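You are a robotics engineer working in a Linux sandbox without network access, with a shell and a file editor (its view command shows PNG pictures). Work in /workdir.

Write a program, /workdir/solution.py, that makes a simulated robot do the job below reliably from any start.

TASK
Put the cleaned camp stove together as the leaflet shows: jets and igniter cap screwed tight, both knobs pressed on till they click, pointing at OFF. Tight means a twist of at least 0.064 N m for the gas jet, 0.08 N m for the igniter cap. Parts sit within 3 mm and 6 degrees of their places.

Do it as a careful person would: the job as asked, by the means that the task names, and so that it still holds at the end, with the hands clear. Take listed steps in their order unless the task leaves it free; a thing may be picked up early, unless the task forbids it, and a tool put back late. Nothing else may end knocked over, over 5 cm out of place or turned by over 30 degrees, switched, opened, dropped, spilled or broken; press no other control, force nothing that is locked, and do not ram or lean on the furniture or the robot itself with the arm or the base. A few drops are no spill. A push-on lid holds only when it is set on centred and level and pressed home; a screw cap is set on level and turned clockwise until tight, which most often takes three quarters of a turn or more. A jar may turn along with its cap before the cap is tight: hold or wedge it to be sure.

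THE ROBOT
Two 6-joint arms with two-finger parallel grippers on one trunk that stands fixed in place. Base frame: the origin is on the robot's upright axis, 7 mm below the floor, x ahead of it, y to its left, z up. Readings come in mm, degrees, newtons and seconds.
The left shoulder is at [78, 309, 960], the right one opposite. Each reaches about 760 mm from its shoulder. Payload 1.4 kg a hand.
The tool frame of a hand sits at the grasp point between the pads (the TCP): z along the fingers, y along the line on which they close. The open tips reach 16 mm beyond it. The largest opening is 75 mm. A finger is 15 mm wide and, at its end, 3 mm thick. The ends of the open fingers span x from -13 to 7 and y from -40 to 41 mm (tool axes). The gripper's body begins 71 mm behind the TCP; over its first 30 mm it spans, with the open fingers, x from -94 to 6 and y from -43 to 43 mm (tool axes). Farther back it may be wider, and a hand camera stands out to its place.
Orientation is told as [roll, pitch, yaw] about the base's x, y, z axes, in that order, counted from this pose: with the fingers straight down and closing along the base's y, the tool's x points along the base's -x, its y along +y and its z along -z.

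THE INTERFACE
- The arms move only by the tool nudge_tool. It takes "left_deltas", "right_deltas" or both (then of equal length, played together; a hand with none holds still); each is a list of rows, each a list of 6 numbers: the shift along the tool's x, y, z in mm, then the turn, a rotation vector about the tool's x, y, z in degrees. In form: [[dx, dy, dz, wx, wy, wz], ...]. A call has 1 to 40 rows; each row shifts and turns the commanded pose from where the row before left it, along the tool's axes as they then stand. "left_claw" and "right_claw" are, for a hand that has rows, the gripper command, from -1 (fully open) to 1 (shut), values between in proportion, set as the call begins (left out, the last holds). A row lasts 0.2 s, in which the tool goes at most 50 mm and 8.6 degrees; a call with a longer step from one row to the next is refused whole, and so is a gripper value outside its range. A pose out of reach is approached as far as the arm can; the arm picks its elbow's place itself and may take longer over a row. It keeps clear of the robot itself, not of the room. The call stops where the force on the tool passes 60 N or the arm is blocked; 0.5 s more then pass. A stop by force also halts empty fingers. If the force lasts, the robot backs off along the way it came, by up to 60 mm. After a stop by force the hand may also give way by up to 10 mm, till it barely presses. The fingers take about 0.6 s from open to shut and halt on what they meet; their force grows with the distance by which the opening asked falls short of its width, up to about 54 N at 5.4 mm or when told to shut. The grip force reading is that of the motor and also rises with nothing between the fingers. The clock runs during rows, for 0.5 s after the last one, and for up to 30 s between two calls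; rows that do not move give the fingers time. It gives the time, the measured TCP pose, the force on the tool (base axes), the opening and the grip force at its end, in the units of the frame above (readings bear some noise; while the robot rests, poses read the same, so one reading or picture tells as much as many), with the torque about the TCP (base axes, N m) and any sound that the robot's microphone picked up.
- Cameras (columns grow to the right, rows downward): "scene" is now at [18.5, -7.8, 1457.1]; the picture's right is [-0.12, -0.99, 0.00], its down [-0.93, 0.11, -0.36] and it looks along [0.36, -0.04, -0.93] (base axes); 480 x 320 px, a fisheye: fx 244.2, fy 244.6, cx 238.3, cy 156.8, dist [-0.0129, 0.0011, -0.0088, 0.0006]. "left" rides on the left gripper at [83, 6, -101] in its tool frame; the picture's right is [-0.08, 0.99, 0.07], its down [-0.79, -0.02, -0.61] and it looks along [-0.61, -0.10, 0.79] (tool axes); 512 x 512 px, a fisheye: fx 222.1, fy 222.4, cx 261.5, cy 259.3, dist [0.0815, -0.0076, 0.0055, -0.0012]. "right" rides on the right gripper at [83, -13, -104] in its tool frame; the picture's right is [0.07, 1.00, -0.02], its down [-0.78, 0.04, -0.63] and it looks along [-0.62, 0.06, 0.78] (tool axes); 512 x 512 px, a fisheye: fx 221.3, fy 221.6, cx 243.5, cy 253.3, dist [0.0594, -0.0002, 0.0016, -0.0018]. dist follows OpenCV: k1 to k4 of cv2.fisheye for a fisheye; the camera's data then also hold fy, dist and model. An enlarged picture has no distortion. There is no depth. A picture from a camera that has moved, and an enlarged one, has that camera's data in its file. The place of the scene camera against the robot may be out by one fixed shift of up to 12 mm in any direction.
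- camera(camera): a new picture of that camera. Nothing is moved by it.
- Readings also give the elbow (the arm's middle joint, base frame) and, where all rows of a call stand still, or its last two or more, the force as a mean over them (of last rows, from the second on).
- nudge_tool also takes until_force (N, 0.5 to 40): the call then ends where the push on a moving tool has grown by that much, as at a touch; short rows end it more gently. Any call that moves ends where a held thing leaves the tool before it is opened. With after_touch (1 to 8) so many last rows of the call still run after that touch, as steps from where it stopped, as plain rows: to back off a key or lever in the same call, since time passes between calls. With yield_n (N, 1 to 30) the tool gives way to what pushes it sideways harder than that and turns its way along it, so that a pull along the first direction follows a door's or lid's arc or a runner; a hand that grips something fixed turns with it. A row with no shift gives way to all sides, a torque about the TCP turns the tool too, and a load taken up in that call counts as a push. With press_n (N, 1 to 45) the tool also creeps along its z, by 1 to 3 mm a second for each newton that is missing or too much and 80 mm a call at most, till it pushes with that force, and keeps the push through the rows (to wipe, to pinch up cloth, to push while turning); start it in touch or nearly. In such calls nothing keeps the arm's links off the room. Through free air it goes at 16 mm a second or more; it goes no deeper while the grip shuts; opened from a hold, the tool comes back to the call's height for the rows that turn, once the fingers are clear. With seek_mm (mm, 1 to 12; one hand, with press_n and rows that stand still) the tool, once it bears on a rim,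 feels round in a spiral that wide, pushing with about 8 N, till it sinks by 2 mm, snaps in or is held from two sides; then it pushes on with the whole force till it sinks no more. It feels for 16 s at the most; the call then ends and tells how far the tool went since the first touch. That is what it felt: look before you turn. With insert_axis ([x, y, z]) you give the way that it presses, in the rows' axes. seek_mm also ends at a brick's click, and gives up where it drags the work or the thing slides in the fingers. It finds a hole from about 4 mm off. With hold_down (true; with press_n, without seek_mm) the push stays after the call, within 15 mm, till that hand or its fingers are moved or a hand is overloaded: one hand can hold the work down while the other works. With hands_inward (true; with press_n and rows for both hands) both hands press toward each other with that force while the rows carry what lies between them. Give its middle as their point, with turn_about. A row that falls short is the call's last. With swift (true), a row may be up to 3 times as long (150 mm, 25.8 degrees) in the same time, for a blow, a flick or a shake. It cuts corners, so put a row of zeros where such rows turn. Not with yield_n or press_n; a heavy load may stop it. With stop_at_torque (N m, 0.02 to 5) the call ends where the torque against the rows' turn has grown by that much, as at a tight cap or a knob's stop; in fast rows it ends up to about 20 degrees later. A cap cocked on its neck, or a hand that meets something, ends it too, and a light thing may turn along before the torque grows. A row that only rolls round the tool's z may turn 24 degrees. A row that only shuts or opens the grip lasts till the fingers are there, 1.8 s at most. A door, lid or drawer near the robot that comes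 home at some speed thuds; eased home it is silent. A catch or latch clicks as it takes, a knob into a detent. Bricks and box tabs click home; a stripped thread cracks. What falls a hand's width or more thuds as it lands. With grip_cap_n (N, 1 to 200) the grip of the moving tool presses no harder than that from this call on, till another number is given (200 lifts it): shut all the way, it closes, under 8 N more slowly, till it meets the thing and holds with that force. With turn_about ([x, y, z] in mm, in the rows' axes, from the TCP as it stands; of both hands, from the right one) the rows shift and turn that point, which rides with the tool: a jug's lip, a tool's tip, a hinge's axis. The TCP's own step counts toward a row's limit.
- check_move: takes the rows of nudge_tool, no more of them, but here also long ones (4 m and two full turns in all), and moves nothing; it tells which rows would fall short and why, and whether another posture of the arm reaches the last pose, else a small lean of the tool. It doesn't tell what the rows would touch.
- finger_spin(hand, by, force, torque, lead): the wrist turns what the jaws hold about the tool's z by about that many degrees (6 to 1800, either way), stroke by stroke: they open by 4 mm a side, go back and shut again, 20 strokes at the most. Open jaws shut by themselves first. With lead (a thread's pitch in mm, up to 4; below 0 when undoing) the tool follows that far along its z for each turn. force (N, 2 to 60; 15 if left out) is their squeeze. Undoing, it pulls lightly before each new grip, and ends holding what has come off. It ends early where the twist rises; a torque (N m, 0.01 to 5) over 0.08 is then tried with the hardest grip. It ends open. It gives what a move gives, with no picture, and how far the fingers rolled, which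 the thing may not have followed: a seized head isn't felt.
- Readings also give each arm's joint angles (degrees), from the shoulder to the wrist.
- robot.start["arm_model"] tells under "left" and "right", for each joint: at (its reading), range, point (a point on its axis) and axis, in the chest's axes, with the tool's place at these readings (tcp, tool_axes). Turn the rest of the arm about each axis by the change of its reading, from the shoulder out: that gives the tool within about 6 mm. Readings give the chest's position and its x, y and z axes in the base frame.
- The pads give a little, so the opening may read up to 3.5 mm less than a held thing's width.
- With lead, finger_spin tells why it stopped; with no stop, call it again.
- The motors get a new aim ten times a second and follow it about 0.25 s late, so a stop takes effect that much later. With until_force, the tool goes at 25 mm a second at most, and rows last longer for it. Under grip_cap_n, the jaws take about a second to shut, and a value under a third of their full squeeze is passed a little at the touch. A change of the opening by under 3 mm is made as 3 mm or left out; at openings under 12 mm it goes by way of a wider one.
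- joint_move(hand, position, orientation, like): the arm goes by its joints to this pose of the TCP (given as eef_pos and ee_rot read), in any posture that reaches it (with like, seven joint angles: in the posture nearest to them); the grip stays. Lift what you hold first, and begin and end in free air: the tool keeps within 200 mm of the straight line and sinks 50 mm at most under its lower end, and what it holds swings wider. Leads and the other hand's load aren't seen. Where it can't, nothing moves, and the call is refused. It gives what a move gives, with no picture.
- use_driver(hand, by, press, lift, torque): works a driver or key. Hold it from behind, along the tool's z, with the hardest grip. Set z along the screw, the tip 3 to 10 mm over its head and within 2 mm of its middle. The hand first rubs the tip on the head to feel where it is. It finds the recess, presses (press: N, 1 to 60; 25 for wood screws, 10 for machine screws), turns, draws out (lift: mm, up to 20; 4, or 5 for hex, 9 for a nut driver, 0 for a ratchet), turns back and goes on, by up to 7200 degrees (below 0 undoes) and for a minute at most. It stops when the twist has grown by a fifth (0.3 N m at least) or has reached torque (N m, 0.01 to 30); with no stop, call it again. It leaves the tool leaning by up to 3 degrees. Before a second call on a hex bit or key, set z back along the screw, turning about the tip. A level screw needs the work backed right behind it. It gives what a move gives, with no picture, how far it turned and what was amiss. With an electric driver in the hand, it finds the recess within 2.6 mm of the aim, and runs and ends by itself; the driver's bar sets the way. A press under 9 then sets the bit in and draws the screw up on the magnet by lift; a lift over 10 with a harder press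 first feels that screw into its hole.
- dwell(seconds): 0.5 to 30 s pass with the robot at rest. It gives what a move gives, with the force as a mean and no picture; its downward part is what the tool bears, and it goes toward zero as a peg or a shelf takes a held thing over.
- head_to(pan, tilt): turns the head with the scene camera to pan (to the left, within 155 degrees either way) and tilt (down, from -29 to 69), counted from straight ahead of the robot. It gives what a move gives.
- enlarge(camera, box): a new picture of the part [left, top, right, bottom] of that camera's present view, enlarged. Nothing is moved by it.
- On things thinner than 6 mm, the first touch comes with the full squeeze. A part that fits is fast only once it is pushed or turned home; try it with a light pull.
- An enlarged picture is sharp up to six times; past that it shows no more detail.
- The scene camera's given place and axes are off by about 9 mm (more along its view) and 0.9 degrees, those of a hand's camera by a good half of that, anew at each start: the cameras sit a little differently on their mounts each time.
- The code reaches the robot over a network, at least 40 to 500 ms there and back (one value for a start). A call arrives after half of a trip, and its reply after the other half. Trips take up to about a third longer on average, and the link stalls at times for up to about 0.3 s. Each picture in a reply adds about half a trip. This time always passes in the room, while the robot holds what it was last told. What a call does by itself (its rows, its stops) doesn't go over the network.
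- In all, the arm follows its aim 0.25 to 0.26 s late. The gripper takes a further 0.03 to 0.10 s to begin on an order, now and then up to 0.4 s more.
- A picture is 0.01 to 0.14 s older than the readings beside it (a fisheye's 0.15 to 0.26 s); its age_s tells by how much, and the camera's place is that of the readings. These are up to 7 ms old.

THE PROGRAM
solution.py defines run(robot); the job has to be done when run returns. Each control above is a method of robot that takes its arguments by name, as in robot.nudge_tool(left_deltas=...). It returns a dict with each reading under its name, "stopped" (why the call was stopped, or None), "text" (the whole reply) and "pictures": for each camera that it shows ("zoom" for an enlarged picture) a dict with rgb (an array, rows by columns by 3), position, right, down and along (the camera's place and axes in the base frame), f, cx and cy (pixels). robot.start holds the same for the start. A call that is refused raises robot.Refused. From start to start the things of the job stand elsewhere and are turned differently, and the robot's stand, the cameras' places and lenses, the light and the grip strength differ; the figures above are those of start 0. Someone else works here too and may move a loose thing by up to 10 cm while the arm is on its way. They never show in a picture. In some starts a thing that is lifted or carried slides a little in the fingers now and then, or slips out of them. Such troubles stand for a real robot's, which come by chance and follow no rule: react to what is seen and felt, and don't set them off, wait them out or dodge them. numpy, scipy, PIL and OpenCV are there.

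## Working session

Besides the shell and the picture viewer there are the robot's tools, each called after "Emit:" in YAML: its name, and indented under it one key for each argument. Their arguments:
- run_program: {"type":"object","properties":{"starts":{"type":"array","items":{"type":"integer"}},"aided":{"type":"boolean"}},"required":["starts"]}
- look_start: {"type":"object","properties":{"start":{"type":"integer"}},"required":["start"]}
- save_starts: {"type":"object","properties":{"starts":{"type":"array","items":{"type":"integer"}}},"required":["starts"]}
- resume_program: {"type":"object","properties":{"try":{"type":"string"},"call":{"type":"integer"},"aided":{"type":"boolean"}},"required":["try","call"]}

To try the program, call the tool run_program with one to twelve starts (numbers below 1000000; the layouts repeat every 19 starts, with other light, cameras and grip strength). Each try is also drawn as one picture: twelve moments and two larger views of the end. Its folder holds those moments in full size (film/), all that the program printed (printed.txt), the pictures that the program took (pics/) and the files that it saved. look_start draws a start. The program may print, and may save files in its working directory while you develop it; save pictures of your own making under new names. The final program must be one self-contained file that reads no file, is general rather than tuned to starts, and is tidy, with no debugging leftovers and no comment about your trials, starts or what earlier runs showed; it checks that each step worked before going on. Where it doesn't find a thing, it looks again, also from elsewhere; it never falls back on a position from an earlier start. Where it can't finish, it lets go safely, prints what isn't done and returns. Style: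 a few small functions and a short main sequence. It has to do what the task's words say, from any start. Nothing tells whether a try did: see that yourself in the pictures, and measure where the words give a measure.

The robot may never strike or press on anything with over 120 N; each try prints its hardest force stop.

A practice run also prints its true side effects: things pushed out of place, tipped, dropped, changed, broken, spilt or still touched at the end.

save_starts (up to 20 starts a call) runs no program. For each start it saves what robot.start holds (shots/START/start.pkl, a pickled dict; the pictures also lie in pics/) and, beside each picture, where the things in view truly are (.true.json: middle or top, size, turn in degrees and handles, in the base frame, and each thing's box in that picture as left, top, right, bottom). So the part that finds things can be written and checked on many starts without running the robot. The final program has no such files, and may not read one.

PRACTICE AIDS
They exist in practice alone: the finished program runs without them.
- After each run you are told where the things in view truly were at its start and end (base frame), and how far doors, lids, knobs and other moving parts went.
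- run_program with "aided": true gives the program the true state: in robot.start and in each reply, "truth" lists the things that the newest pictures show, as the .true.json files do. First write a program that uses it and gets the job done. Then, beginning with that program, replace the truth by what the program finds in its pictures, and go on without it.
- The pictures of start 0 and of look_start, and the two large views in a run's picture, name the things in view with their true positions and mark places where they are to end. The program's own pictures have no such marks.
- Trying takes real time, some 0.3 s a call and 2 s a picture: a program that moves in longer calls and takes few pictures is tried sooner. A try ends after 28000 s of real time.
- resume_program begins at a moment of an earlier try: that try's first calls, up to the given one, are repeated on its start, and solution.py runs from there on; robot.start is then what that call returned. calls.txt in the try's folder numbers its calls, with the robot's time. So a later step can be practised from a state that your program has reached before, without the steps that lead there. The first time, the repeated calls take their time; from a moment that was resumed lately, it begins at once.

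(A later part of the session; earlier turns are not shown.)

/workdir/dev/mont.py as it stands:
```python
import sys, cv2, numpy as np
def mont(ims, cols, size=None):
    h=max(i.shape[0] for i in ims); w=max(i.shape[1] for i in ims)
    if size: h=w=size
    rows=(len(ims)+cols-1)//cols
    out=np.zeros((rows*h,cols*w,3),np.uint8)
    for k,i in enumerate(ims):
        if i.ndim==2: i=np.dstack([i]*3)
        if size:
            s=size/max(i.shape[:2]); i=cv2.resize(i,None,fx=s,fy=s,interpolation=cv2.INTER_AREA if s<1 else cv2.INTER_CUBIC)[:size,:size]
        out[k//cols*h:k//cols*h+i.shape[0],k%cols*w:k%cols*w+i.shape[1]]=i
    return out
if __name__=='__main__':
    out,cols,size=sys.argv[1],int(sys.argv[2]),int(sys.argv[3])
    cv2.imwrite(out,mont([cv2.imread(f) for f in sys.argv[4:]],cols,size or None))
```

Emit:
run_program:
  starts: [114,116,118,123,124,129,115,120,122,126,127,131]
  aided: true

```text
start 114: the program ran to its end; ended at 1678 s after 770 calls; force stops 0; side effects: none; picture: runs/042_start114/film.png
truly, at the start (base frame, mm): camp stove middle [572.0, -49.0, 795.0], turned 13.0 degrees; small burner head middle [567.0, 199.0, 772.0], turned -14.0 degrees; small flame ring middle [473.0, 224.0, 773.0], turned 39.0 degrees; small burner cap middle [457.0, 306.0, 770.0], turned 98.0 degrees; pan support middle [689.0, 214.0, 789.0], turned 104.0 degrees; large burner head middle [528.0, -342.0, 772.0], turned 40.0 degrees; large flame ring middle [444.0, -347.0, 773.0], turned -77.0 degrees; large burner cap middle [418.0, -458.0, 770.0], turned 165.0 degrees; pan support middle [657.0, -346.0, 789.0], turned -174.0 degrees; gas jet middle [535.0, 154.0, 770.0], turned -117.0 degrees; gas knob middle [458.0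, 129.0, 775.0], turned -42.0 degrees; gas knob middle [419.0, -276.0, 775.0], turned 147.0 degrees; igniter cap middle [532.0, 295.0, 772.0], turned -23.0 degrees; beige parts tray middle [560.0, -370.0, 764.0], turned -92.0 degrees; beige parts tray middle [594.0, 232.0, 764.0], turned -85.0 degrees
truly, at the end (base frame, mm): camp stove middle [535.0, -48.0, 795.0], turned 13.0 degrees; small burner head middle [453.0, -45.0, 817.0], turned 13.0 degrees; small flame ring middle [451.0, -49.0, 832.0], turned -32.0 degrees; small burner cap middle [451.0, -50.0, 845.0], turned 66.0 degrees; pan support middle [451.0, -49.0, 834.0], turned 13.0 degrees; large burner head middle [613.0, -7.0, 817.0], turned 13.0 degrees; large flame ring middle [611.0, -11.0, 832.0], turned -19.0 degrees; large burner cap middle [611.0, -11.0, 845.0], turned 135.0 degrees; pan support middle [611.0, -11.0, 834.0], turned -167.0 degrees; gas knob middle [474.0, -152.0, 820.0], turned 14.0 degrees; gas knob middle [634.0, -115.0, 820.0], turned 13.0 degrees; igniter cap middle [554.0, -133.0, 817.0], turned -12.0 degrees; beige parts tray middle [560.0, -370.0, 764.0], turned -92.0 degrees

start 116: the program ran to its end; ended at 1569 s after 900 calls; force stops 0; side effects: none; picture: runs/042_start116/film.png
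truly, at the start (base frame, mm): camp stove middle [641.0, -65.0, 781.0], turned -162.0 degrees; small burner head middle [584.0, 240.0, 759.0], turned 65.0 degrees; small flame ring middle [514.0, 199.0, 759.0], turned -112.0 degrees; small burner cap middle [504.0, 296.0, 756.0], turned -90.0 degrees; pan support middle [717.0, 229.0, 775.0], turned 98.0 degrees; large burner head middle [558.0, -351.0, 759.0], turned -29.0 degrees; large flame ring middle [479.0, -447.0, 759.0], turned 29.0 degrees; large burner cap middle [480.0, -373.0, 756.0], turned -5.0 degrees; pan support middle [696.0, -362.0, 775.0], turned -85.0 degrees; gas knob middle [518.0, 134.0, 762.0], turned -89.0 degrees; gas jet middle [542.0, -277.0, 756.0], turned -20.0 degrees; gas knob middle [479.0, -265.0, 762.0], turned -165.0 degrees; igniter cap middle [552.0, 295.0, 758.0], turned -57.0 degrees; beige parts tray middle [609.0, -364.0, 750.0], turned -88.0 degrees
truly, at the end (base frame, mm): camp stove middle [632.0, -62.0, 781.0], turned -169.0 degrees; small burner head middle [714.0, -70.0, 804.0], turned -169.0 degrees; small flame ring middle [717.0, -65.0, 818.0], turned -144.0 degrees; small burner cap middle [718.0, -64.0, 831.0], turned 155.0 degrees; pan support middle [556.0, -95.0, 820.0], turned 11.0 degrees; large burner head middle [554.0, -99.0, 804.0], turned -169.0 degrees; large flame ring middle [556.0, -96.0, 818.0], turned 98.0 degrees; large burner cap middle [555.0, -96.0, 831.0], turned 44.0 degrees; pan support middle [717.0, -66.0, 820.0], turned -79.0 degrees; gas knob middle [697.0, 39.0, 807.0], turned -170.0 degrees; gas knob middle [536.0, 8.0, 807.0], turned -168.0 degrees; igniter cap middle [616.0, 24.0, 803.0], turned -82.0 degrees; beige parts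 tray middle [609.0, -364.0, 750.0], turned -88.0 degrees

start 118: the program ran to its end; ended at 1413 s after 750 calls; force stops 0; side effects: none; picture: runs/042_start118/film.png
truly, at the start (base frame, mm): camp stove middle [538.0, 92.0, 789.0], turned 1.0 degrees; small burner head middle [464.0, 335.0, 767.0], turned 14.0 degrees; small flame ring middle [369.0, 429.0, 767.0], turned -147.0 degrees; small burner cap middle [402.0, 323.0, 764.0], turned 111.0 degrees; pan support middle [610.0, 326.0, 783.0], turned -84.0 degrees; large burner head middle [503.0, -223.0, 767.0], turned 14.0 degrees; large flame ring middle [421.0, -315.0, 767.0], turned -117.0 degrees; large burner cap middle [386.0, -238.0, 764.0], turned 162.0 degrees; pan support middle [608.0, -243.0, 783.0], turned -9.0 degrees; gas jet middle [461.0, 257.0, 764.0], turned 114.0 degrees; gas knob middle [369.0, 282.0, 770.0], turned -91.0 degrees; gas jet middle [462.0, -152.0, 764.0], turned -42.0 degrees; gas knob middle [409.0, -184.0, 770.0], turned -26.0 degrees; igniter cap middle [485.0, 429.0, 766.0], turned 13.0 degrees; beige parts tray middle [512.0, 362.0, 758.0], turned -87.0 degrees; beige parts tray middle [530.0, -247.0, 758.0], turned -86.0 degrees
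truly, at the end (base frame, mm): camp stove middle [521.0, 93.0, 789.0], turned 3.0 degrees; small burner head middle [441.0, 111.0, 812.0], turned 2.0 degrees; small flame ring middle [437.0, 107.0, 826.0], turned -128.0 degrees; small burner cap middle [436.0, 107.0, 839.0], turned 102.0 degrees; pan support middle [601.0, 116.0, 828.0], turned -87.0 degrees; large burner head middle [604.0, 119.0, 812.0], turned 3.0 degrees; large flame ring middle [602.0, 116.0, 826.0], turned 11.0 degrees; large burner cap middle [602.0, 116.0, 839.0], turned -130.0 degrees; pan support middle [438.0, 107.0, 828.0], turned 3.0 degrees; gas knob middle [608.0, 10.0, 815.0], turned 4.0 degrees; gas knob middle [444.0, 1.0, 815.0], turned 2.0 degrees; igniter cap middle [526.0, 5.0, 811.0], turned -1.0 degrees; beige parts tray middle [512.0, 362.0, 758.0], turned -87.0 degrees; beige parts tray middle [529.0, -247.0, 758.0], turned -86.0 degrees

start 123: the program ran to its end; ended at 1487 s after 795 calls; force stops 0; side effects: none; picture: runs/042_start123/film.png
truly, at the start (base frame, mm): camp stove middle [537.0, 55.0, 789.0], turned 179.0 degrees; small burner head middle [493.0, 328.0, 766.0], turned 19.0 degrees; small flame ring middle [431.0, 342.0, 767.0], turned 164.0 degrees; small burner cap middle [403.0, 422.0, 763.0], turned -68.0 degrees; pan support middle [628.0, 325.0, 783.0], turned 89.0 degrees; large burner head middle [467.0, -224.0, 766.0], turned 89.0 degrees; large flame ring middle [392.0, -266.0, 767.0], turned -159.0 degrees; large burner cap middle [396.0, -186.0, 763.0], turned 6.0 degrees; pan support middle [613.0, -244.0, 783.0], turned 58.0 degrees; gas jet middle [514.0, 271.0, 764.0], turned 7.0 degrees; gas knob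 middle [399.0, 276.0, 769.0], turned -123.0 degrees; gas jet middle [480.0, -153.0, 764.0], turned 116.0 degrees; gas knob middle [409.0, -119.0, 769.0], turned 106.0 degrees; igniter cap middle [513.0, 423.0, 766.0], turned -70.0 degrees; beige parts tray middle [529.0, -238.0, 758.0], turned -101.0 degrees; beige parts tray middle [540.0, 362.0, 758.0], turned -91.0 degrees
truly, at the end (base frame, mm): camp stove middle [524.0, 55.0, 789.0], turned 178.0 degrees; small burner head middle [601.0, 30.0, 811.0], turned 178.0 degrees; small flame ring middle [605.0, 34.0, 826.0], turned -178.0 degrees; small burner cap middle [605.0, 34.0, 838.0], turned -89.0 degrees; pan support middle [605.0, 34.0, 828.0], turned 89.0 degrees; large burner head middle [438.0, 35.0, 811.0], turned 178.0 degrees; large flame ring middle [441.0, 38.0, 826.0], turned -119.0 degrees; large burner cap middle [440.0, 39.0, 838.0], turned 47.0 degrees; pan support middle [441.0, 38.0, 828.0], turned 88.0 degrees; gas knob middle [608.0, 140.0, 814.0], turned 180.0 degrees; gas knob middle [444.0, 145.0, 814.0], turned 179.0 degrees; igniter cap middle [526.0, 142.0, 811.0], turned -140.0 degrees; beige parts tray middle [540.0, 362.0, 758.0], turned -91.0 degrees; beige parts tray middle [529.0, -238.0, 758.0], turned -101.0 degrees
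truly, parts that move: mash mill crank turns from 0 (shut) to 360 (open) degrees: -0 at the start, -0 to -0 on the way, -0 at the end

start 124: the program ran to its end; ended at 1249 s after 801 calls; force stops 0; side effects: none; picture: runs/042_start124/film.png
truly, at the start (base frame, mm): camp stove middle [624.0, -59.0, 793.0], turned 1.0 degrees; small burner head middle [514.0, 254.0, 771.0], turned -8.0 degrees; small flame ring middle [432.0, 335.0, 771.0], turned 110.0 degrees; small burner cap middle [451.0, 270.0, 768.0], turned 175.0 degrees; pan support middle [650.0, 238.0, 787.0], turned -117.0 degrees; large burner head middle [572.0, -327.0, 771.0], turned -2.0 degrees; large flame ring middle [485.0, -314.0, 771.0], turned 71.0 degrees; large burner cap middle [496.0, -394.0, 768.0], turned -122.0 degrees; pan support middle [685.0, -337.0, 787.0], turned -12.0 degrees; gas jet middle [535.0, 189.0, 768.0], turned 22.0 degrees; gas knob middle [453.0, 175.0, 774.0], turned 49.0 degrees; gas knob middle [470.0, -237.0, 774.0], turned -153.0 degrees; igniter cap middle [515.0, 321.0, 770.0], turned 138.0 degrees; beige parts tray middle [574.0, 255.0, 762.0], turned -92.0 degrees; beige parts tray middle [600.0, -332.0, 762.0], turned -91.0 degrees
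truly, at the end (base frame, mm): camp stove middle [623.0, -56.0, 793.0], turned 4.0 degrees; small burner head middle [543.0, -41.0, 816.0], turned 4.0 degrees; small flame ring middle [540.0, -45.0, 830.0], turned 107.0 degrees; small burner cap middle [540.0, -44.0, 843.0], turned 146.0 degrees; pan support middle [540.0, -44.0, 832.0], turned -86.0 degrees; large burner head middle [706.0, -28.0, 816.0], turned 5.0 degrees; large flame ring middle [702.0, -32.0, 830.0], turned 99.0 degrees; large burner cap middle [702.0, -32.0, 843.0], turned -86.0 degrees; pan support middle [703.0, -32.0, 832.0], turned 4.0 degrees; gas knob middle [548.0, -150.0, 819.0], turned 5.0 degrees; gas knob middle [711.0, -138.0, 819.0], turned 4.0 degrees; igniter cap middle [630.0, -144.0, 815.0], turned 124.0 degrees; beige parts tray middle [600.0, -332.0, 762.0], turned -91.0 degrees; beige parts tray middle [574.0, 255.0, 762.0], turned -92.0 degrees

start 129: the program ran to its end; ended at 1495 s after 864 calls; force stops 0; side effects: none; picture: runs/042_start129/film.png
truly, at the start (base frame, mm): camp stove middle [613.0, -76.0, 781.0], turned -177.0 degrees; small burner head middle [548.0, 233.0, 758.0], turned 50.0 degrees; small flame ring middle [462.0, 311.0, 759.0], turned 96.0 degrees; small burner cap middle [488.0, 199.0, 756.0], turned 91.0 degrees; pan support middle [688.0, 232.0, 775.0], turned -161.0 degrees; large burner head middle [526.0, -345.0, 758.0], turned -129.0 degrees; large flame ring middle [431.0, -343.0, 759.0], turned -172.0 degrees; large burner cap middle [460.0, -415.0, 756.0], turned -52.0 degrees; pan support middle [650.0, -343.0, 775.0], turned -108.0 degrees; gas jet middle [589.0, 117.0, 756.0], turned 7.0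 degrees; gas knob middle [492.0, 130.0, 761.0], turned 49.0 degrees; gas jet middle [512.0, -288.0, 756.0], turned 105.0 degrees; gas knob middle [432.0, -275.0, 761.0], turned -113.0 degrees; igniter cap middle [581.0, 289.0, 758.0], turned -100.0 degrees
truly, at the end (base frame, mm): camp stove middle [614.0, -75.0, 781.0], turned -179.0 degrees; small burner head middle [692.0, -94.0, 803.0], turned -179.0 degrees; small flame ring middle [696.0, -91.0, 818.0], turned 62.0 degrees; small burner cap middle [695.0, -91.0, 831.0], turned 46.0 degrees; pan support middle [532.0, -95.0, 820.0], turned -179.0 degrees; large burner head middle [530.0, -98.0, 803.0], turned -178.0 degrees; large flame ring middle [532.0, -95.0, 818.0], turned -131.0 degrees; large burner cap middle [531.0, -95.0, 831.0], turned -8.0 degrees; pan support middle [696.0, -91.0, 820.0], turned -89.0 degrees; gas knob middle [694.0, 15.0, 807.0], turned -178.0 degrees; gas knob middle [531.0, 11.0, 807.0], turned -178.0 degrees; igniter cap middle [612.0, 13.0, 803.0], turned -125.0 degrees; beige parts tray middle [574.0, -358.0, 750.0], turned -93.0 degrees

start 115: the program ran to its end; ended at 1209 s after 585 calls; force stops 0; side effects: none; picture: runs/042_start115/film.png
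truly, at the start (base frame, mm): camp stove middle [488.0, -130.0, 795.0], turned -97.0 degrees; small burner head middle [495.0, 184.0, 773.0], turned -21.0 degrees; small flame ring middle [430.0, 273.0, 773.0], turned 86.0 degrees; small burner cap middle [415.0, 177.0, 770.0], turned -113.0 degrees; pan support middle [624.0, 127.0, 789.0], turned 0.0 degrees; large burner head middle [432.0, -443.0, 773.0], turned -115.0 degrees; large flame ring middle [347.0, -427.0, 773.0], turned -103.0 degrees; large burner cap middle [351.0, -515.0, 770.0], turned -76.0 degrees; pan support middle [581.0, -410.0, 789.0], turned 73.0 degrees; gas jet middle [505.0, 84.0, 770.0], turned -151.0 degrees; gas knob middle [426.0, 101.0, 776.0], turned -28.0 degrees; gas jet middle [465.0, -350.0, 770.0], turned -20.0 degrees; gas knob middle [385.0, -338.0, 776.0], turned -157.0 degrees; igniter cap middle [507.0, 261.0, 772.0], turned 134.0 degrees; beige parts tray middle [483.0, -444.0, 764.0], turned -97.0 degrees; beige parts tray middle [550.0, 171.0, 764.0], turned -97.0 degrees
truly, at the end (base frame, mm): camp stove middle [488.0, -130.0, 795.0], turned -97.0 degrees; small burner head middle [520.0, -55.0, 818.0], turned -97.0 degrees; small flame ring middle [517.0, -51.0, 832.0], turned 7.0 degrees; small burner cap middle [517.0, -51.0, 845.0], turned -135.0 degrees; pan support middle [515.0, -50.0, 834.0], turned -7.0 degrees; large burner head middle [499.0, -217.0, 818.0], turned -97.0 degrees; large flame ring middle [496.0, -214.0, 832.0], turned -111.0 degrees; large burner cap middle [495.0, -214.0, 845.0], turned 25.0 degrees; pan support middle [497.0, -214.0, 834.0], turned 83.0 degrees; gas knob middle [411.0, -38.0, 821.0], turned -97.0 degrees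; gas knob middle [392.0, -201.0, 821.0], turned -96.0 degrees; igniter cap middle [401.0, -119.0, 817.0], turned 134.0 degrees; beige parts tray middle [483.0, -444.0, 764.0], turned -97.0 degrees

start 120: the program ran to its end; ended at 1293 s after 633 calls; force stops 0; side effects: none; picture: runs/042_start120/film.png
truly, at the start (base frame, mm): camp stove middle [556.0, -116.0, 788.0], turned -96.0 degrees; small burner head middle [544.0, 207.0, 766.0], turned 140.0 degrees; small flame ring middle [481.0, 263.0, 766.0], turned -20.0 degrees; small burner cap middle [458.0, 199.0, 763.0], turned -21.0 degrees; pan support middle [658.0, 161.0, 782.0], turned -110.0 degrees; large burner head middle [499.0, -396.0, 766.0], turned -158.0 degrees; large flame ring middle [398.0, -391.0, 766.0], turned 126.0 degrees; large burner cap middle [421.0, -478.0, 763.0], turned -86.0 degrees; pan support middle [608.0, -424.0, 782.0], turned -102.0 degrees; gas jet middle [532.0, 131.0, 763.0], turned 168.0 degrees; gas knob middle [472.0, 127.0, 769.0], turned -116.0 degrees; gas knob middle [410.0, -333.0, 769.0], turned 161.0 degrees; igniter cap middle [567.0, 259.0, 765.0], turned 46.0 degrees; beige parts tray middle [536.0, -425.0, 757.0], turned -96.0 degrees; beige parts tray middle [597.0, 192.0, 757.0], turned -96.0 degrees
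truly, at the end (base frame, mm): camp stove middle [555.0, -116.0, 788.0], turned -96.0 degrees; small burner head middle [586.0, -41.0, 811.0], turned -95.0 degrees; small flame ring middle [583.0, -37.0, 825.0], turned -30.0 degrees; small burner cap middle [583.0, -37.0, 838.0], turned -51.0 degrees; pan support middle [582.0, -36.0, 827.0], turned -96.0 degrees; large burner head middle [569.0, -203.0, 811.0], turned -95.0 degrees; large flame ring middle [567.0, -199.0, 825.0], turned 96.0 degrees; large burner cap middle [567.0, -199.0, 838.0], turned -53.0 degrees; pan support middle [565.0, -200.0, 827.0], turned -96.0 degrees; gas knob middle [476.0, -26.0, 814.0], turned -97.0 degrees; gas knob middle [460.0, -189.0, 814.0], turned -95.0 degrees; igniter cap middle [468.0, -107.0, 810.0], turned 34.0 degrees; beige parts tray middle [536.0, -425.0, 757.0], turned -96.0 degrees

start 122: the program ran to its end; ended at 1040 s after 626 calls; force stops 0; side effects: none; picture: runs/042_start122/film.png
truly, at the start (base frame, mm): camp stove middle [547.0, 1.0, 786.0], turned -85.0 degrees; small burner head middle [475.0, 302.0, 763.0], turned 114.0 degrees; small flame ring middle [401.0, 273.0, 764.0], turned 25.0 degrees; small burner cap middle [398.0, 361.0, 761.0], turned -99.0 degrees; pan support middle [605.0, 314.0, 780.0], turned -85.0 degrees; large burner head middle [615.0, -289.0, 763.0], turned 169.0 degrees; large flame ring middle [537.0, -294.0, 764.0], turned -95.0 degrees; large burner cap middle [541.0, -392.0, 761.0], turned -12.0 degrees; pan support middle [749.0, -269.0, 780.0], turned 95.0 degrees; gas jet middle [481.0, 235.0, 761.0], turned 9.0 degrees; gas knob middle [391.0, 216.0, 766.0], turned 5.0 degrees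; gas knob middle [520.0, -214.0, 766.0], turned 81.0 degrees; igniter cap middle [458.0, 383.0, 763.0], turned -80.0 degrees; beige parts tray middle [527.0, 314.0, 755.0], turned -84.0 degrees
truly, at the end (base frame, mm): camp stove middle [544.0, 2.0, 786.0], turned -86.0 degrees; small burner head middle [560.0, 81.0, 808.0], turned -86.0 degrees; small flame ring middle [556.0, 85.0, 823.0], turned -41.0 degrees; small burner cap middle [556.0, 85.0, 836.0], turned -131.0 degrees; pan support middle [557.0, 85.0, 825.0], turned -86.0 degrees; large burner head middle [572.0, -81.0, 808.0], turned -85.0 degrees; large flame ring middle [570.0, -78.0, 823.0], turned -96.0 degrees; large burner cap middle [570.0, -77.0, 836.0], turned 78.0 degrees; pan support middle [569.0, -79.0, 825.0], turned 94.0 degrees; gas knob middle [451.0, 77.0, 812.0], turned -86.0 degrees; gas knob middle [464.0, -87.0, 812.0], turned -85.0 degrees; igniter cap middle [457.0, -5.0, 808.0], turned -83.0 degrees; beige parts tray middle [527.0, 314.0, 755.0], turned -84.0 degrees

start 126: the program ran to its end; ended at 1187 s after 698 calls; force stops 0; side effects: none; picture: runs/042_start126/film.png
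truly, at the start (base frame, mm): camp stove middle [553.0, 100.0, 798.0], turned -84.0 degrees; small burner head middle [465.0, 400.0, 775.0], turned -143.0 degrees; small flame ring middle [388.0, 445.0, 776.0], turned 164.0 degrees; small burner cap middle [410.0, 376.0, 773.0], turned 176.0 degrees; pan support middle [616.0, 413.0, 792.0], turned 12.0 degrees; large burner head middle [553.0, -223.0, 775.0], turned -45.0 degrees; large flame ring middle [473.0, -282.0, 776.0], turned 25.0 degrees; large burner cap middle [471.0, -188.0, 773.0], turned 93.0 degrees; pan support middle [675.0, -155.0, 792.0], turned -87.0 degrees; gas jet middle [474.0, 344.0, 773.0], turned 15.0 degrees; gas knob middle [418.0, 314.0, 778.0], turned -110.0 degrees; gas jet middle [527.0, -111.0, 773.0], turned -89.0 degrees; gas knob middle [465.0, -112.0, 778.0], turned 110.0 degrees; igniter cap middle [489.0, 470.0, 775.0], turned 31.0 degrees; beige parts tray middle [523.0, 411.0, 767.0], turned -84.0 degrees; beige parts tray middle [586.0, -205.0, 767.0], turned -84.0 degrees
truly, at the end (base frame, mm): camp stove middle [553.0, 100.0, 798.0], turned -84.0 degrees; small burner head middle [566.0, 181.0, 820.0], turned -84.0 degrees; small flame ring middle [562.0, 184.0, 835.0], turned 134.0 degrees; small burner cap middle [562.0, 184.0, 848.0], turned 156.0 degrees; pan support middle [562.0, 185.0, 837.0], turned 6.0 degrees; large burner head middle [584.0, 18.0, 820.0], turned -83.0 degrees; large flame ring middle [581.0, 21.0, 835.0], turned 45.0 degrees; large burner cap middle [582.0, 21.0, 848.0], turned 103.0 degrees; pan support middle [581.0, 20.0, 837.0], turned -84.0 degrees; gas knob middle [457.0, 172.0, 823.0], turned -83.0 degrees; gas knob middle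 [475.0, 9.0, 823.0], turned -84.0 degrees; igniter cap middle [466.0, 90.0, 820.0], turned 30.0 degrees; beige parts tray middle [523.0, 411.0, 767.0], turned -84.0 degrees

start 127: the program ran to its end; ended at 1379 s after 695 calls; force stops 0; side effects: none; picture: runs/042_start127/film.png
truly, at the start (base frame, mm): camp stove middle [514.0, 83.0, 793.0], turned -88.0 degrees; small burner head middle [518.0, 365.0, 770.0], turned 127.0 degrees; small flame ring middle [427.0, 362.0, 771.0], turned 50.0 degrees; small burner cap middle [447.0, 462.0, 767.0], turned 64.0 degrees; pan support middle [643.0, 362.0, 787.0], turned 100.0 degrees; large burner head middle [552.0, -203.0, 770.0], turned -175.0 degrees; large flame ring middle [457.0, -213.0, 771.0], turned -27.0 degrees; large burner cap middle [472.0, -317.0, 767.0], turned -57.0 degrees; pan support middle [678.0, -221.0, 787.0], turned 86.0 degrees; gas knob middle [440.0, 302.0, 773.0], turned -19.0 degrees; gas jet middle [542.0, -119.0, 768.0], turned -91.0 degrees; gas knob middle [471.0, -125.0, 773.0], turned -10.0 degrees; igniter cap middle [498.0, 494.0, 770.0], turned -125.0 degrees; beige parts tray middle [550.0, 393.0, 762.0], turned -89.0 degrees; beige parts tray middle [594.0, -226.0, 762.0], turned -89.0 degrees
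truly, at the end (base frame, mm): camp stove middle [514.0, 83.0, 793.0], turned -88.0 degrees; small burner head middle [533.0, 162.0, 815.0], turned -87.0 degrees; small flame ring middle [528.0, 166.0, 830.0], turned 23.0 degrees; small burner cap middle [528.0, 165.0, 842.0], turned 25.0 degrees; pan support middle [529.0, 166.0, 832.0], turned 92.0 degrees; large burner head middle [539.0, -1.0, 815.0], turned -88.0 degrees; large flame ring middle [536.0, 2.0, 830.0], turned -26.0 degrees; large burner cap middle [536.0, 3.0, 842.0], turned 44.0 degrees; pan support middle [535.0, 2.0, 832.0], turned 92.0 degrees; gas knob middle [423.0, 162.0, 818.0], turned -89.0 degrees; gas knob middle [429.0, -2.0, 818.0], turned -89.0 degrees; igniter cap middle [426.0, 80.0, 815.0], turned 155.0 degrees; beige parts tray middle [550.0, 393.0, 762.0], turned -89.0 degrees

start 131: the program ran to its end; ended at 1467 s after 756 calls; force stops 0; side effects: none; picture: runs/042_start131/film.png
truly, at the start (base frame, mm): camp stove middle [579.0, 29.0, 791.0], turned -93.0 degrees; small burner head middle [546.0, 335.0, 769.0], turned -11.0 degrees; small flame ring middle [477.0, 323.0, 769.0], turned -175.0 degrees; small burner cap middle [475.0, 420.0, 766.0], turned -26.0 degrees; pan support middle [673.0, 307.0, 785.0], turned 173.0 degrees; large burner head middle [518.0, -271.0, 769.0], turned 132.0 degrees; large flame ring middle [445.0, -340.0, 769.0], turned 108.0 degrees; large burner cap middle [423.0, -266.0, 766.0], turned 89.0 degrees; pan support middle [646.0, -261.0, 785.0], turned -22.0 degrees; gas knob middle [465.0, 270.0, 772.0], turned 50.0 degrees; gas jet middle [524.0, -160.0, 766.0], turned -150.0 degrees; gas knob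 middle [451.0, -169.0, 772.0], turned -160.0 degrees; igniter cap middle [569.0, 432.0, 768.0], turned 169.0 degrees; beige parts tray middle [560.0, -276.0, 760.0], turned -93.0 degrees; beige parts tray middle [604.0, 338.0, 760.0], turned -95.0 degrees
truly, at the end (base frame, mm): camp stove middle [578.0, 30.0, 791.0], turned -93.0 degrees; small burner head middle [605.0, 107.0, 814.0], turned -93.0 degrees; small flame ring middle [601.0, 110.0, 828.0], turned 126.0 degrees; small burner cap middle [601.0, 112.0, 841.0], turned -54.0 degrees; pan support middle [601.0, 110.0, 830.0], turned 177.0 degrees; large burner head middle [596.0, -56.0, 814.0], turned -92.0 degrees; large flame ring middle [593.0, -53.0, 828.0], turned 148.0 degrees; large burner cap middle [594.0, -53.0, 841.0], turned 110.0 degrees; pan support middle [592.0, -53.0, 830.0], turned -3.0 degrees; gas knob middle [494.0, 116.0, 817.0], turned -93.0 degrees; gas knob middle [486.0, -48.0, 817.0], turned -92.0 degrees; igniter cap middle [490.0, 34.0, 813.0], turned 171.0 degrees; beige parts tray middle [604.0, 338.0, 760.0], turned -95.0 degrees; beige parts tray middle [560.0, -276.0, 760.0], turned -93.0 degrees
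```

```bash
cd /workdir; dev/S2 042; dev/T 042; cat runs/042_*/printed.txt; grep -h "LEFT" runs/042_*/log.txt | sed 's/.*LEFT \(.*\) gap .*true \[\(.*\)\] sc.*/\1 \2/' | awk '{n=NF; x=$(n-3); y=$(n-2); z=$(n-1); d=sqrt(x*x+y*y+z*z); if(d>1.9) print d,$0}'
```

```text
== 042_start114 hovers 14 stopovers 4
== 042_start115 hovers 14 stopovers 0
== 042_start116 hovers 18 stopovers 5
[522] TROUBLE the large burner cap is not where it was expected
== 042_start118 hovers 14 stopovers 4
== 042_start120 hovers 13 stopovers 1
== 042_start122 hovers 16 stopovers 2
== 042_start123 hovers 26 stopovers 2
[729] TROUBLE the large gas knob does not drop into its place
== 042_start124 hovers 20 stopovers 2
== 042_start126 hovers 15 stopovers 3
[183] TROUBLE the small gas jet is not where it was expected
== 042_start127 hovers 16 stopovers 3
[150] TROUBLE the small gas jet is not where it was expected
[308] stopped in row 4 (left hand): the held thing left the tool
[309] TROUBLE stopped in row 4 (left hand): the held thing left the tool
== 042_start129 hovers 20 stopovers 5
[651] left: row 4 (row 4: joint 3 at its end (1 is at the shoulder); short by 6.0 mm and 18.0 degrees)
[652] TROUBLE a pose was out of reach
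== 042_start131 hovers 16 stopovers 5
[302] stopped in row 4 (right hand): the held thing left the tool
[303] TROUBLE stopped in row 4 (right hand): the held thing left the tool
[639] TROUBLE the stove is not where it was expected
042_start114 0 0 1 
042_start115 0 0 0 
042_start116 0 0 0 
042_start118 0 1 0 
042_start120 -1 0 0 
042_start122 1 1 0 
042_start123 1 0 0 
042_start124 0 0 0 
042_start126 0 -1 1 
042_start127 0 1 0 
042_start129 0 0 1 
042_start131 1 1 0 
2.31084 small burner cap -2.2  0.1 -0.7 99. 
2.61916 large burner cap  -1.4   2.1  -0.7 164. 
2.08087 large gas knob 1.2 1.7 0.  1. 
1.91311 small flame ring  1.4 -1.1 -0.7  5. 
2.70924 large flame ring  0.3  2.6 -0.7 63. 
2.43721 large burner cap   -0.4    2.3   -0.7 -173. 
2.14709 small burner head  1.   1.9  0.  -1. 
2.00499 large burner cap   1.7  -0.8  -0.7 171. 
```

```bash
cd /workdir; dev/R 042_start123 655 730 | grep "PLAN\|hover\|lowered\|TROUBLE" | cut -c1-150; echo; dev/R 042_start129 632 660 | grep -v "fit#"; echo; dev/R 042_start131 625 640; grep PLAN runs/042_start131/log.txt | tail -7
```

```text
[655 t1186] PLAN large gas knob left 4.0 4.0 [424. -159. 793. 0. -35. -40.] HOME [446. 157. 840. 1. -35. -71.]
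[669 t1210] hover gap [0.9 0.6 28.2 -0.5 0. 0.6] true [2. 2.6 27. 1.] sc [0.58 0.73]
[672 t1220] lowered gap [-0.9 -3.2 3. -0.4 -0.6 -0.6] true [1.1 0.5 1. 1.] sc [0.55 0.72] F [0.9 0. 3.6] M [-0.03 0. -0.02] lag [-0.49 1.52 1.19 0.17 
[675 t1228] hover gap [4.7 3.3 21.9 -0.5 -0.5 1.6] true [5. 4.7 21. 2.] sc [0.58 0.72]
[678 t1237] lowered gap [-5.5 6.8 12.9 1.1 1.5 -0.] true [-4.1 7.4 11. -0.] sc [0.6 0.72] F [-1. 0.5 5.9] M [0.04 0.05 0.01] lag [-0.55 2.91 1.3 0.79 
[681 t1245] hover gap [6. -0.8 24. -0.5 -0.5 0.3] true [6.1 0.7 23. -0.] sc [0.54 0.72]
[684 t1254] lowered gap [2. 3.1 0.5 -0. 0.9 1.2] true [1.1 0.5 1. 1.] sc [0.55 0.72] F [-0.6 0.1 3.4] M [-0.03 0.03 -0.01] lag [-0.7 1.94 0.7 1.15 0.3
[687 t1263] hover gap [4.2 -4.2 24.6 -0.6 -1.2 -0.5] true [5.2 -2.3 23. -0.] sc [0.58 0.71]
[690 t1272] lowered gap [1.9 2.8 0.5 0.3 0.7 0.7] true [1.1 0.5 1. -0.] sc [0.55 0.71] F [0.4 -0.2 2.8] M [0. 0.06 -0.02] lag [-0.46 1.68 0.87 0.91 0.
[693 t1280] hover gap [2.7 -5.3 25.2 -0.3 -0.8 -0.5] true [3.2 -3.4 24. -0.] sc [0.54 0.73]
[696 t1289] lowered gap [-6. -1.3 12.8 0.5 1.4 0.3] true [-4.9 -0.7 11. -0.] sc [0.6 0.72] F [0.6 0.9 9.1] M [0.06 0.2 -0.04] lag [-0.42 3. 1.26 0.8 0
[699 t1297] hover gap [7.1 -0.2 24. -0.2 -0.6 -0.] true [8.1 1.8 23. -0.] sc [0.57 0.73]
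[702 t1306] lowered gap [2. 2.9 0.6 0.4 1.1 1.] true [1.1 0.5 1. -0.] sc [0.56 0.72] F [-0.2 -1.3 3.] M [-0.03 0.08 0.04] lag [-0.57 1.76 0.89 1.35 0.
[705 t1314] hover gap [5.3 -7.9 24.3 -0.5 -1.2 -0.4] true [6.3 -6.3 23. -0.] sc [0.56 0.72]
[708 t1323] lowered gap [-5.8 -1.5 12.9 0.6 1.8 0.1] true [-4.9 -0.7 11. 1.] sc [0.59 0.72] F [0.4 1.1 9.4] M [0. 0.14 0.02] lag [-0.36 2.79 1.47 0.69
[713 t1331] hover gap [8.2 -2.6 22. -0.6 -0.6 0.6] true [9.2 -1.2 21. 1.] sc [0.58 0.73]
[716 t1353] lowered gap [2.1 2.9 0.7 0.3 1.5 0.8] true [2.1 0.6 1. -0.] sc [0.55 0.71] F [2.5 -1.3 1.1] M [0. -0.01 0.] lag [-0.61 1.66 0.72 1.92 0.32
[719 t1361] hover gap [7.2 -8. 24.1 -0.7 -1.5 -0.4] true [7.3 -6.2 22. -0.] sc [0.56 0.73]
[722 t1370] lowered gap [-3.6 -3.7 12.8 0.7 1.9 0.2] true [-1.8 -2.6 11. 1.] sc [0.56 0.74] F [-0.5 1. 8.4] M [-0.04 0.14 -0.01] lag [-0.34 2.83 1.31 
[725 t1378] hover gap [7.3 -2.4 23.3 -0.6 -0.4 0.5] true [8.1 -0.2 22. 1.] sc [0.57 0.73]
[728 t1386] lowered gap [1.8 2.2 1.1 0. 1.9 0.6] true [2.1 0.6 1. -0.] sc [0.56 0.72] F [1.3 -0.7 2.3] M [-0.06 0. 0.01] lag [-0.61 1.78 0.67 2.29 0.1
[729 t1394] TROUBLE the large gas knob does not drop into its place

[635 t1114] regrip gap [-0.5 -0.2 2.7 0.1 -0. -0.] true [-1.5 -0.3 3. -172.] sc [0.67 0.67]
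[641 t1124] regrip gap [-1. -0.1 1.9 0.4 0.1 -0.] true [-0.5 -0.3 2. 74.] sc [0.66 0.66]
[647 t1134] regrip gap [-0.1 -0.5 1.4 -0.3 0.1 -0.] true [-0.5 -0.3 2. -36.] sc [0.67 0.66]
[651 t1143] TEXT nudge_tool left hand out of reach, approached as far as the arm can: row 4 (row 4: joint 3 at its end (1 is at the shoulder); short by 6.0 mm and 18.0 degrees)
[652 t1144] TROUBLE a pose was out of reach
[659 t1153] stove [np.float64(0.27), np.float64(0.62)]

[625 t1212] fit#264 trace_part 0.70 [-0.59 -0.51 0.84 1.09 0.13 0.28]
[628 t1217] fit#265 trace_part 0.70 [-0.26 -0.75 0.15 0.92 0.06 -0.13]
[628 t1217] seen small gas knob [-4.3 0.7 0.7 0.6 0.9] to go [-2. -0.22 -4.02]
[630 t1220] fit#266 trace_part 0.71 [0.05 -0.15 -0.03 0.83 0.13 -0.15]
[630 t1220] seen small gas knob [-4.3 0.6 0.7 0.5 0.8] to go [0.06 -0.3 -0.81]
[633 t1224] fit#267 trace_part 0.74 [0.61 1.09 0.24 0.28 -0.33 0.68]
[633 t1224] held 32.5 [-4. 0.9 1.6 0. 1.6] rose [-1.27 -1.26 31.49]
[634 t1227] stage [0. -0. 0.] [3. 0.39 -0.98]
[635 t1230] stage [-0. 0. -0.] [-0.19 3.01 -1.76]
[637 t1230] fit#268 attempt 0.36 [2.44 4. -4.19 1.36 0.31 -0.2]
[637 t1230] fit#269 attempt 0.40 [14.74 7.47 -6.53 -0.26 -0.35 1.08]
[637 t1230] fit#270 attempt 0.40 [0.92 0.63 -2.01 -0.4 0.45 -0.11]
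[639 t1230] fit#271 attempt 0.35 [3.42 3.93 -3.77 1.03 -0.19 -0.67]
[639 t1230] fit#272 attempt 0.40 [14.32 7.29 -6.32 -0.26 -0.41 0.95]
[639 t1230] fit#273 attempt 0.41 [0.92 0.42 -0.7 -0.53 -0.4 -0.22]
[639 t1230] TROUBLE the stove is not where it was expected
[640 t1254] stage [0. -0. 0.] [1.35 0.24 -0.09]
[480 t904] PLAN large pan support right 3.7 3.7 [ 585. -256.  811.   -0.  -35.  -22.] HOME [521. -36. 857.   0. -35.  -3.]
[511 t956] PLAN igniter cap left 2.9 2.9 [547. 446. 789.   0. -20.   6.] HOME [471.  48. 836.  -0. -20.   8.]
[604 t1154] PLAN small gas knob left 5.2 4.3 [449. 283. 786.   0.   0.  52.] STOPOVER [455. 313. 786.   0.   0. -60.]
[622 t1205] PLAN small gas knob left 1.6 1.6 [451. 313. 787.   0. -15.  20.] HOME [481. 124. 838.   0. -15. -13.]
[658 t1274] PLAN small gas knob left 1.4 1.4 [454. 314. 787.   0. -10.  -3.] HOME [474. 129. 832.  -0. -10.  -2.]
[695 t1347] PLAN large gas knob right 5.3 5.3 [ 438. -156.  786.    0.    0.  -80.] STOPOVER [ 438. -275.  786.    0.    0.  -10.]
[710 t1392] PLAN large gas knob right 2.1 2.1 [ 436. -278.  787.   -0.  -15.   10.] HOME [467. -35. 834.  -0. -15.   7.]
```

```bash
cd /workdir; dev/R 042_start123 682 684 | cut -c1-100;  dev/R 042_start123 670 672 | cut -c1-100; a=$(dev/R 042_start123 684 684 | grep attempt | tail -1 | sed 's/.*fit#\([0-9]*\).*/\1/'); b=$(dev/R 042_start123 672 672 | grep attempt | tail -1 | sed 's/.*fit#\([0-9]*\).*/\1/'); python3 dev/mont.py /tmp/m.png 4 480 runs/042_start123/dbg/0${a}_[01].jpg runs/042_start123/dbg/0${b}_[01].jpg runs/042_start131/dbg/0268_[01].jpg runs/042_start131/dbg/0270_[01].jpg
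```

```text
[684 t1254] fit#367 attempt 0.55 [-1.55 1.26 -0.22 0.04 0.43 -0.95]
[684 t1254] fit#368 attempt 0.55 [-1.13 -2.67 -1.34 -0.23 -0.31 0.91]
[684 t1254] fit#369 attempt 0.55 [-0.01 0.24 0.02 0.12 0.46 -0.13]
[684 t1254] fit#370 trace_part 0.72 [-0.18 -0.34 -0.11 -0.04 -0.18 -0.06]
[684 t1254] lowered gap [2. 3.1 0.5 -0. 0.9 1.2] true [1.1 0.5 1. 1.] sc [0.55 0.72] F [-0.6 0.1 3.4
[672 t1220] fit#351 attempt 0.54 [-0.15 3.41 -0.17 0.05 0.33 -0.68]
[672 t1220] fit#352 attempt 0.55 [0.24 -0.07 -1.11 -0.29 -0.36 1.08]
[672 t1220] fit#353 attempt 0.55 [-0. 0.28 -0.12 -0.15 -0.22 -0.22]
[672 t1220] fit#354 trace_part 0.72 [-0.21 0.35 0.02 -0.17 0.22 0.03]
[672 t1220] lowered gap [-0.9 -3.2 3. -0.4 -0.6 -0.6] true [1.1 0.5 1. 1.] sc [0.55 0.72] F [0.9 0. 
```

View /tmp/m.png

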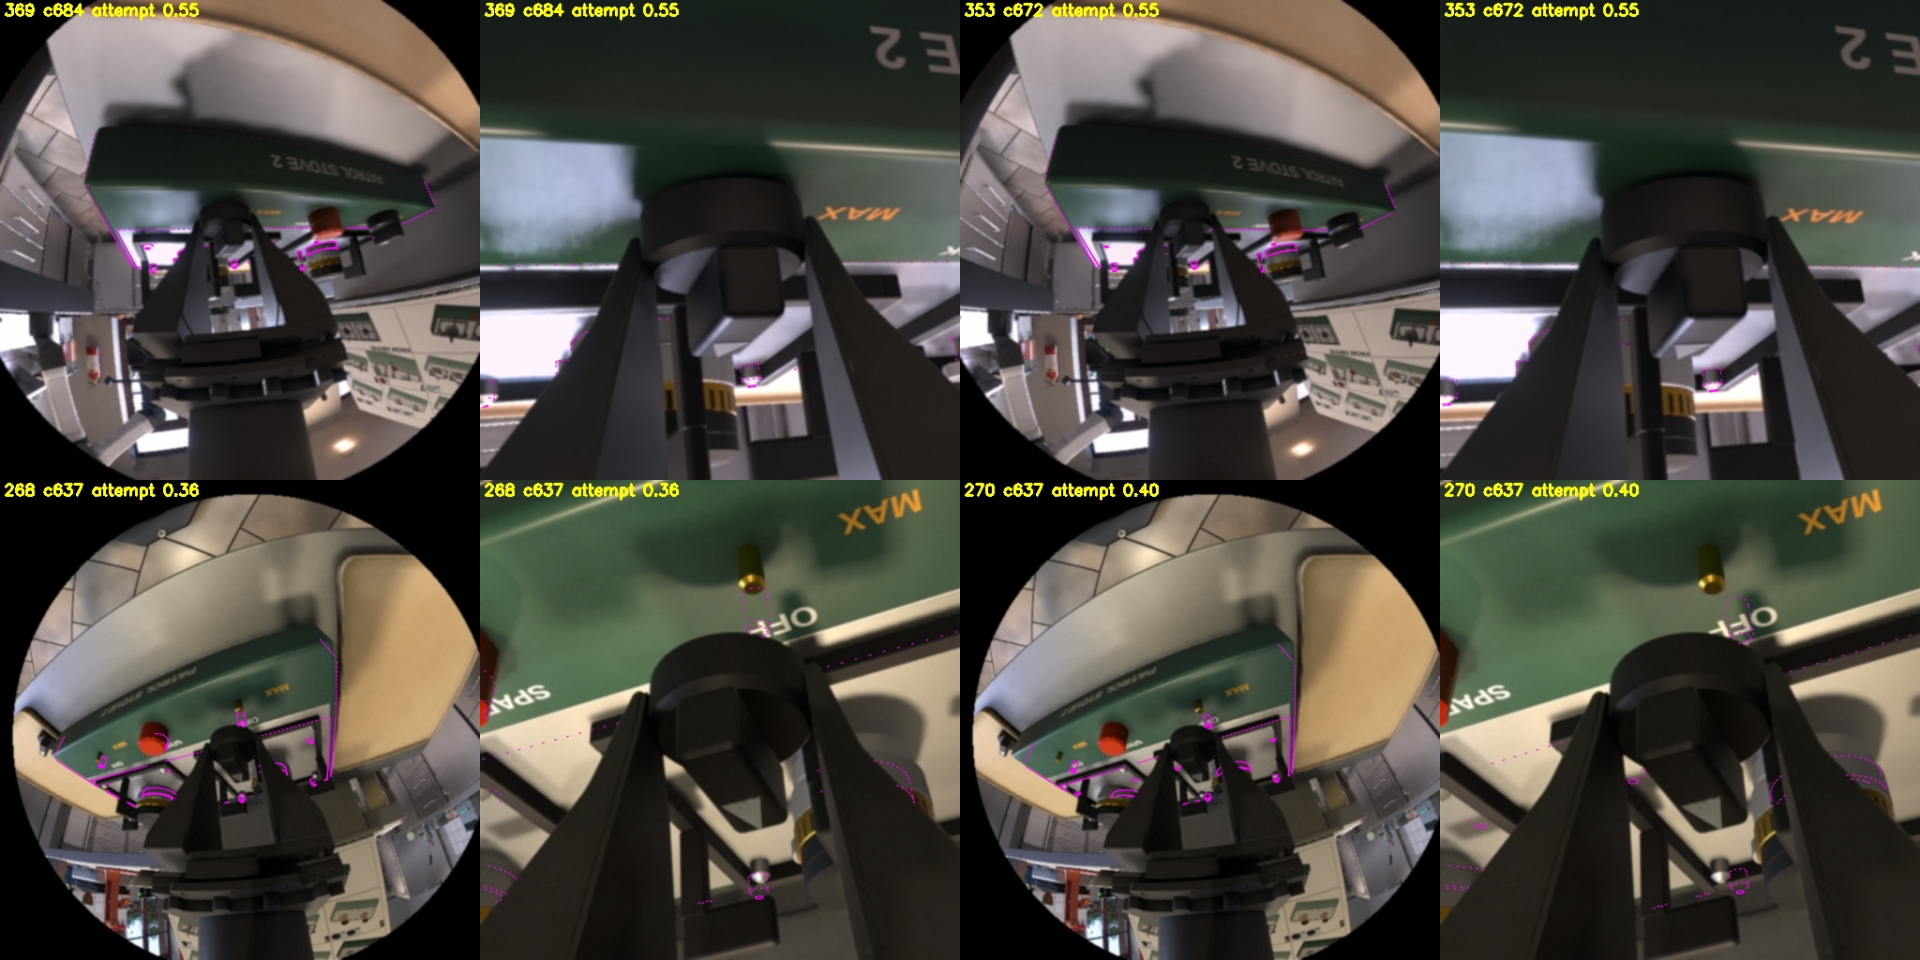

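```bash
cd /workdir; dev/R 042_start131 578 605;  dev/R 042_start131 655 680 | grep "attempt\|hover"; a=$(dev/R 042_start131 604 604 | grep attempt | tail -1 | sed 's/.*fit#\([0-9]*\).*/\1/');  python3 dev/mont.py /tmp/m.png 3 512 runs/042_start131/dbg/0${a}_[01].jpg runs/042_start131/dbg/0$((a+1))_0.jpg
```

```text
[586 t1125] twist [0. 0.04 0.07 0.03 0. 0.04] off [-0. 2. -0. -1. -0. -0. -1.] 33.2
[589 t1128] fit#251 attempt 0.65 [0.17 -0.29 -0.26 0.26 -0.05 -0.02]
[589 t1128] fit#252 trace_part 0.68 [0.46 0.54 -0.06 -0.1 0.18 0.]
[589 t1128] regrip gap [-0.6 0.4 -0.1 -0.2 -0.1 0.] true [0.6 -0.4 1. -68.] sc [0.65 0.68]
[593 t1138] twist [0.09 0.26] off [1. 3. 1.] 24.8
[596 t1140] fit#253 attempt 0.65 [-0.22 0.63 -0.26 0.25 -0. 0.01]
[596 t1140] fit#254 trace_part 0.68 [0.5 0.5 -0.15 -0.06 0.03 0.]
[596 t1140] regrip gap [-0.5 0.5 -0.2 -0. -0.1 0.] true [0.6 -0.4 0. -96.] sc [0.65 0.68]
[600 t1150] twist [0.3 0.22] off [0. 1. -5.] 24.8
[604 t1154] fit#255 attempt 0.58 [2.14 -6.38 2.9 0.17 -0.42 -0.63]
[604 t1154] fit#256 attempt 0.58 [2.13 -6.44 3.12 0.2 -0.6 -0.6]
[604 t1154] fit#257 attempt 0.65 [-0.07 0.1 0.02 0.26 -0.56 0.07]
[604 t1154] fit#258 trace_part 0.66 [0.42 0.22 0.11 -0.1 0.01 -0.01]
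[604 t1154] LEFT igniter cap gap [-0.2 0.4 0.1 -0. -0.1 -0.] true [0.6 -0.4 0. -96.] sc [0.65 0.66]
[604 t1154] STATE 604
[604 t1154] PLAN small gas knob left 5.2 4.3 [449. 283. 786. 0. 0. 52.] STOPOVER [455. 313. 786. 0. 0. -60.]
[605 t1171] stage [0.69 -0.41 0.32] [0.66 -0.85 1.18]
[673 t1308] fit#285 attempt 0.68 [0.61 0.81 -0.16 0.13 -0.09 -0.06]
[673 t1308] hover gap [2.2 -1.1 27.4 0.7 0.9 -0.] true [3.6 -1.5 27. -0.] sc [0.68 0.74]
[676 t1312] fit#287 attempt 0.66 [0.04 0.48 -1.1 0.27 -0.06 -0.01]
[680 t1319] fit#289 attempt 0.69 [0.24 -1.84 2.4 0.24 -0.21 0.11]
```

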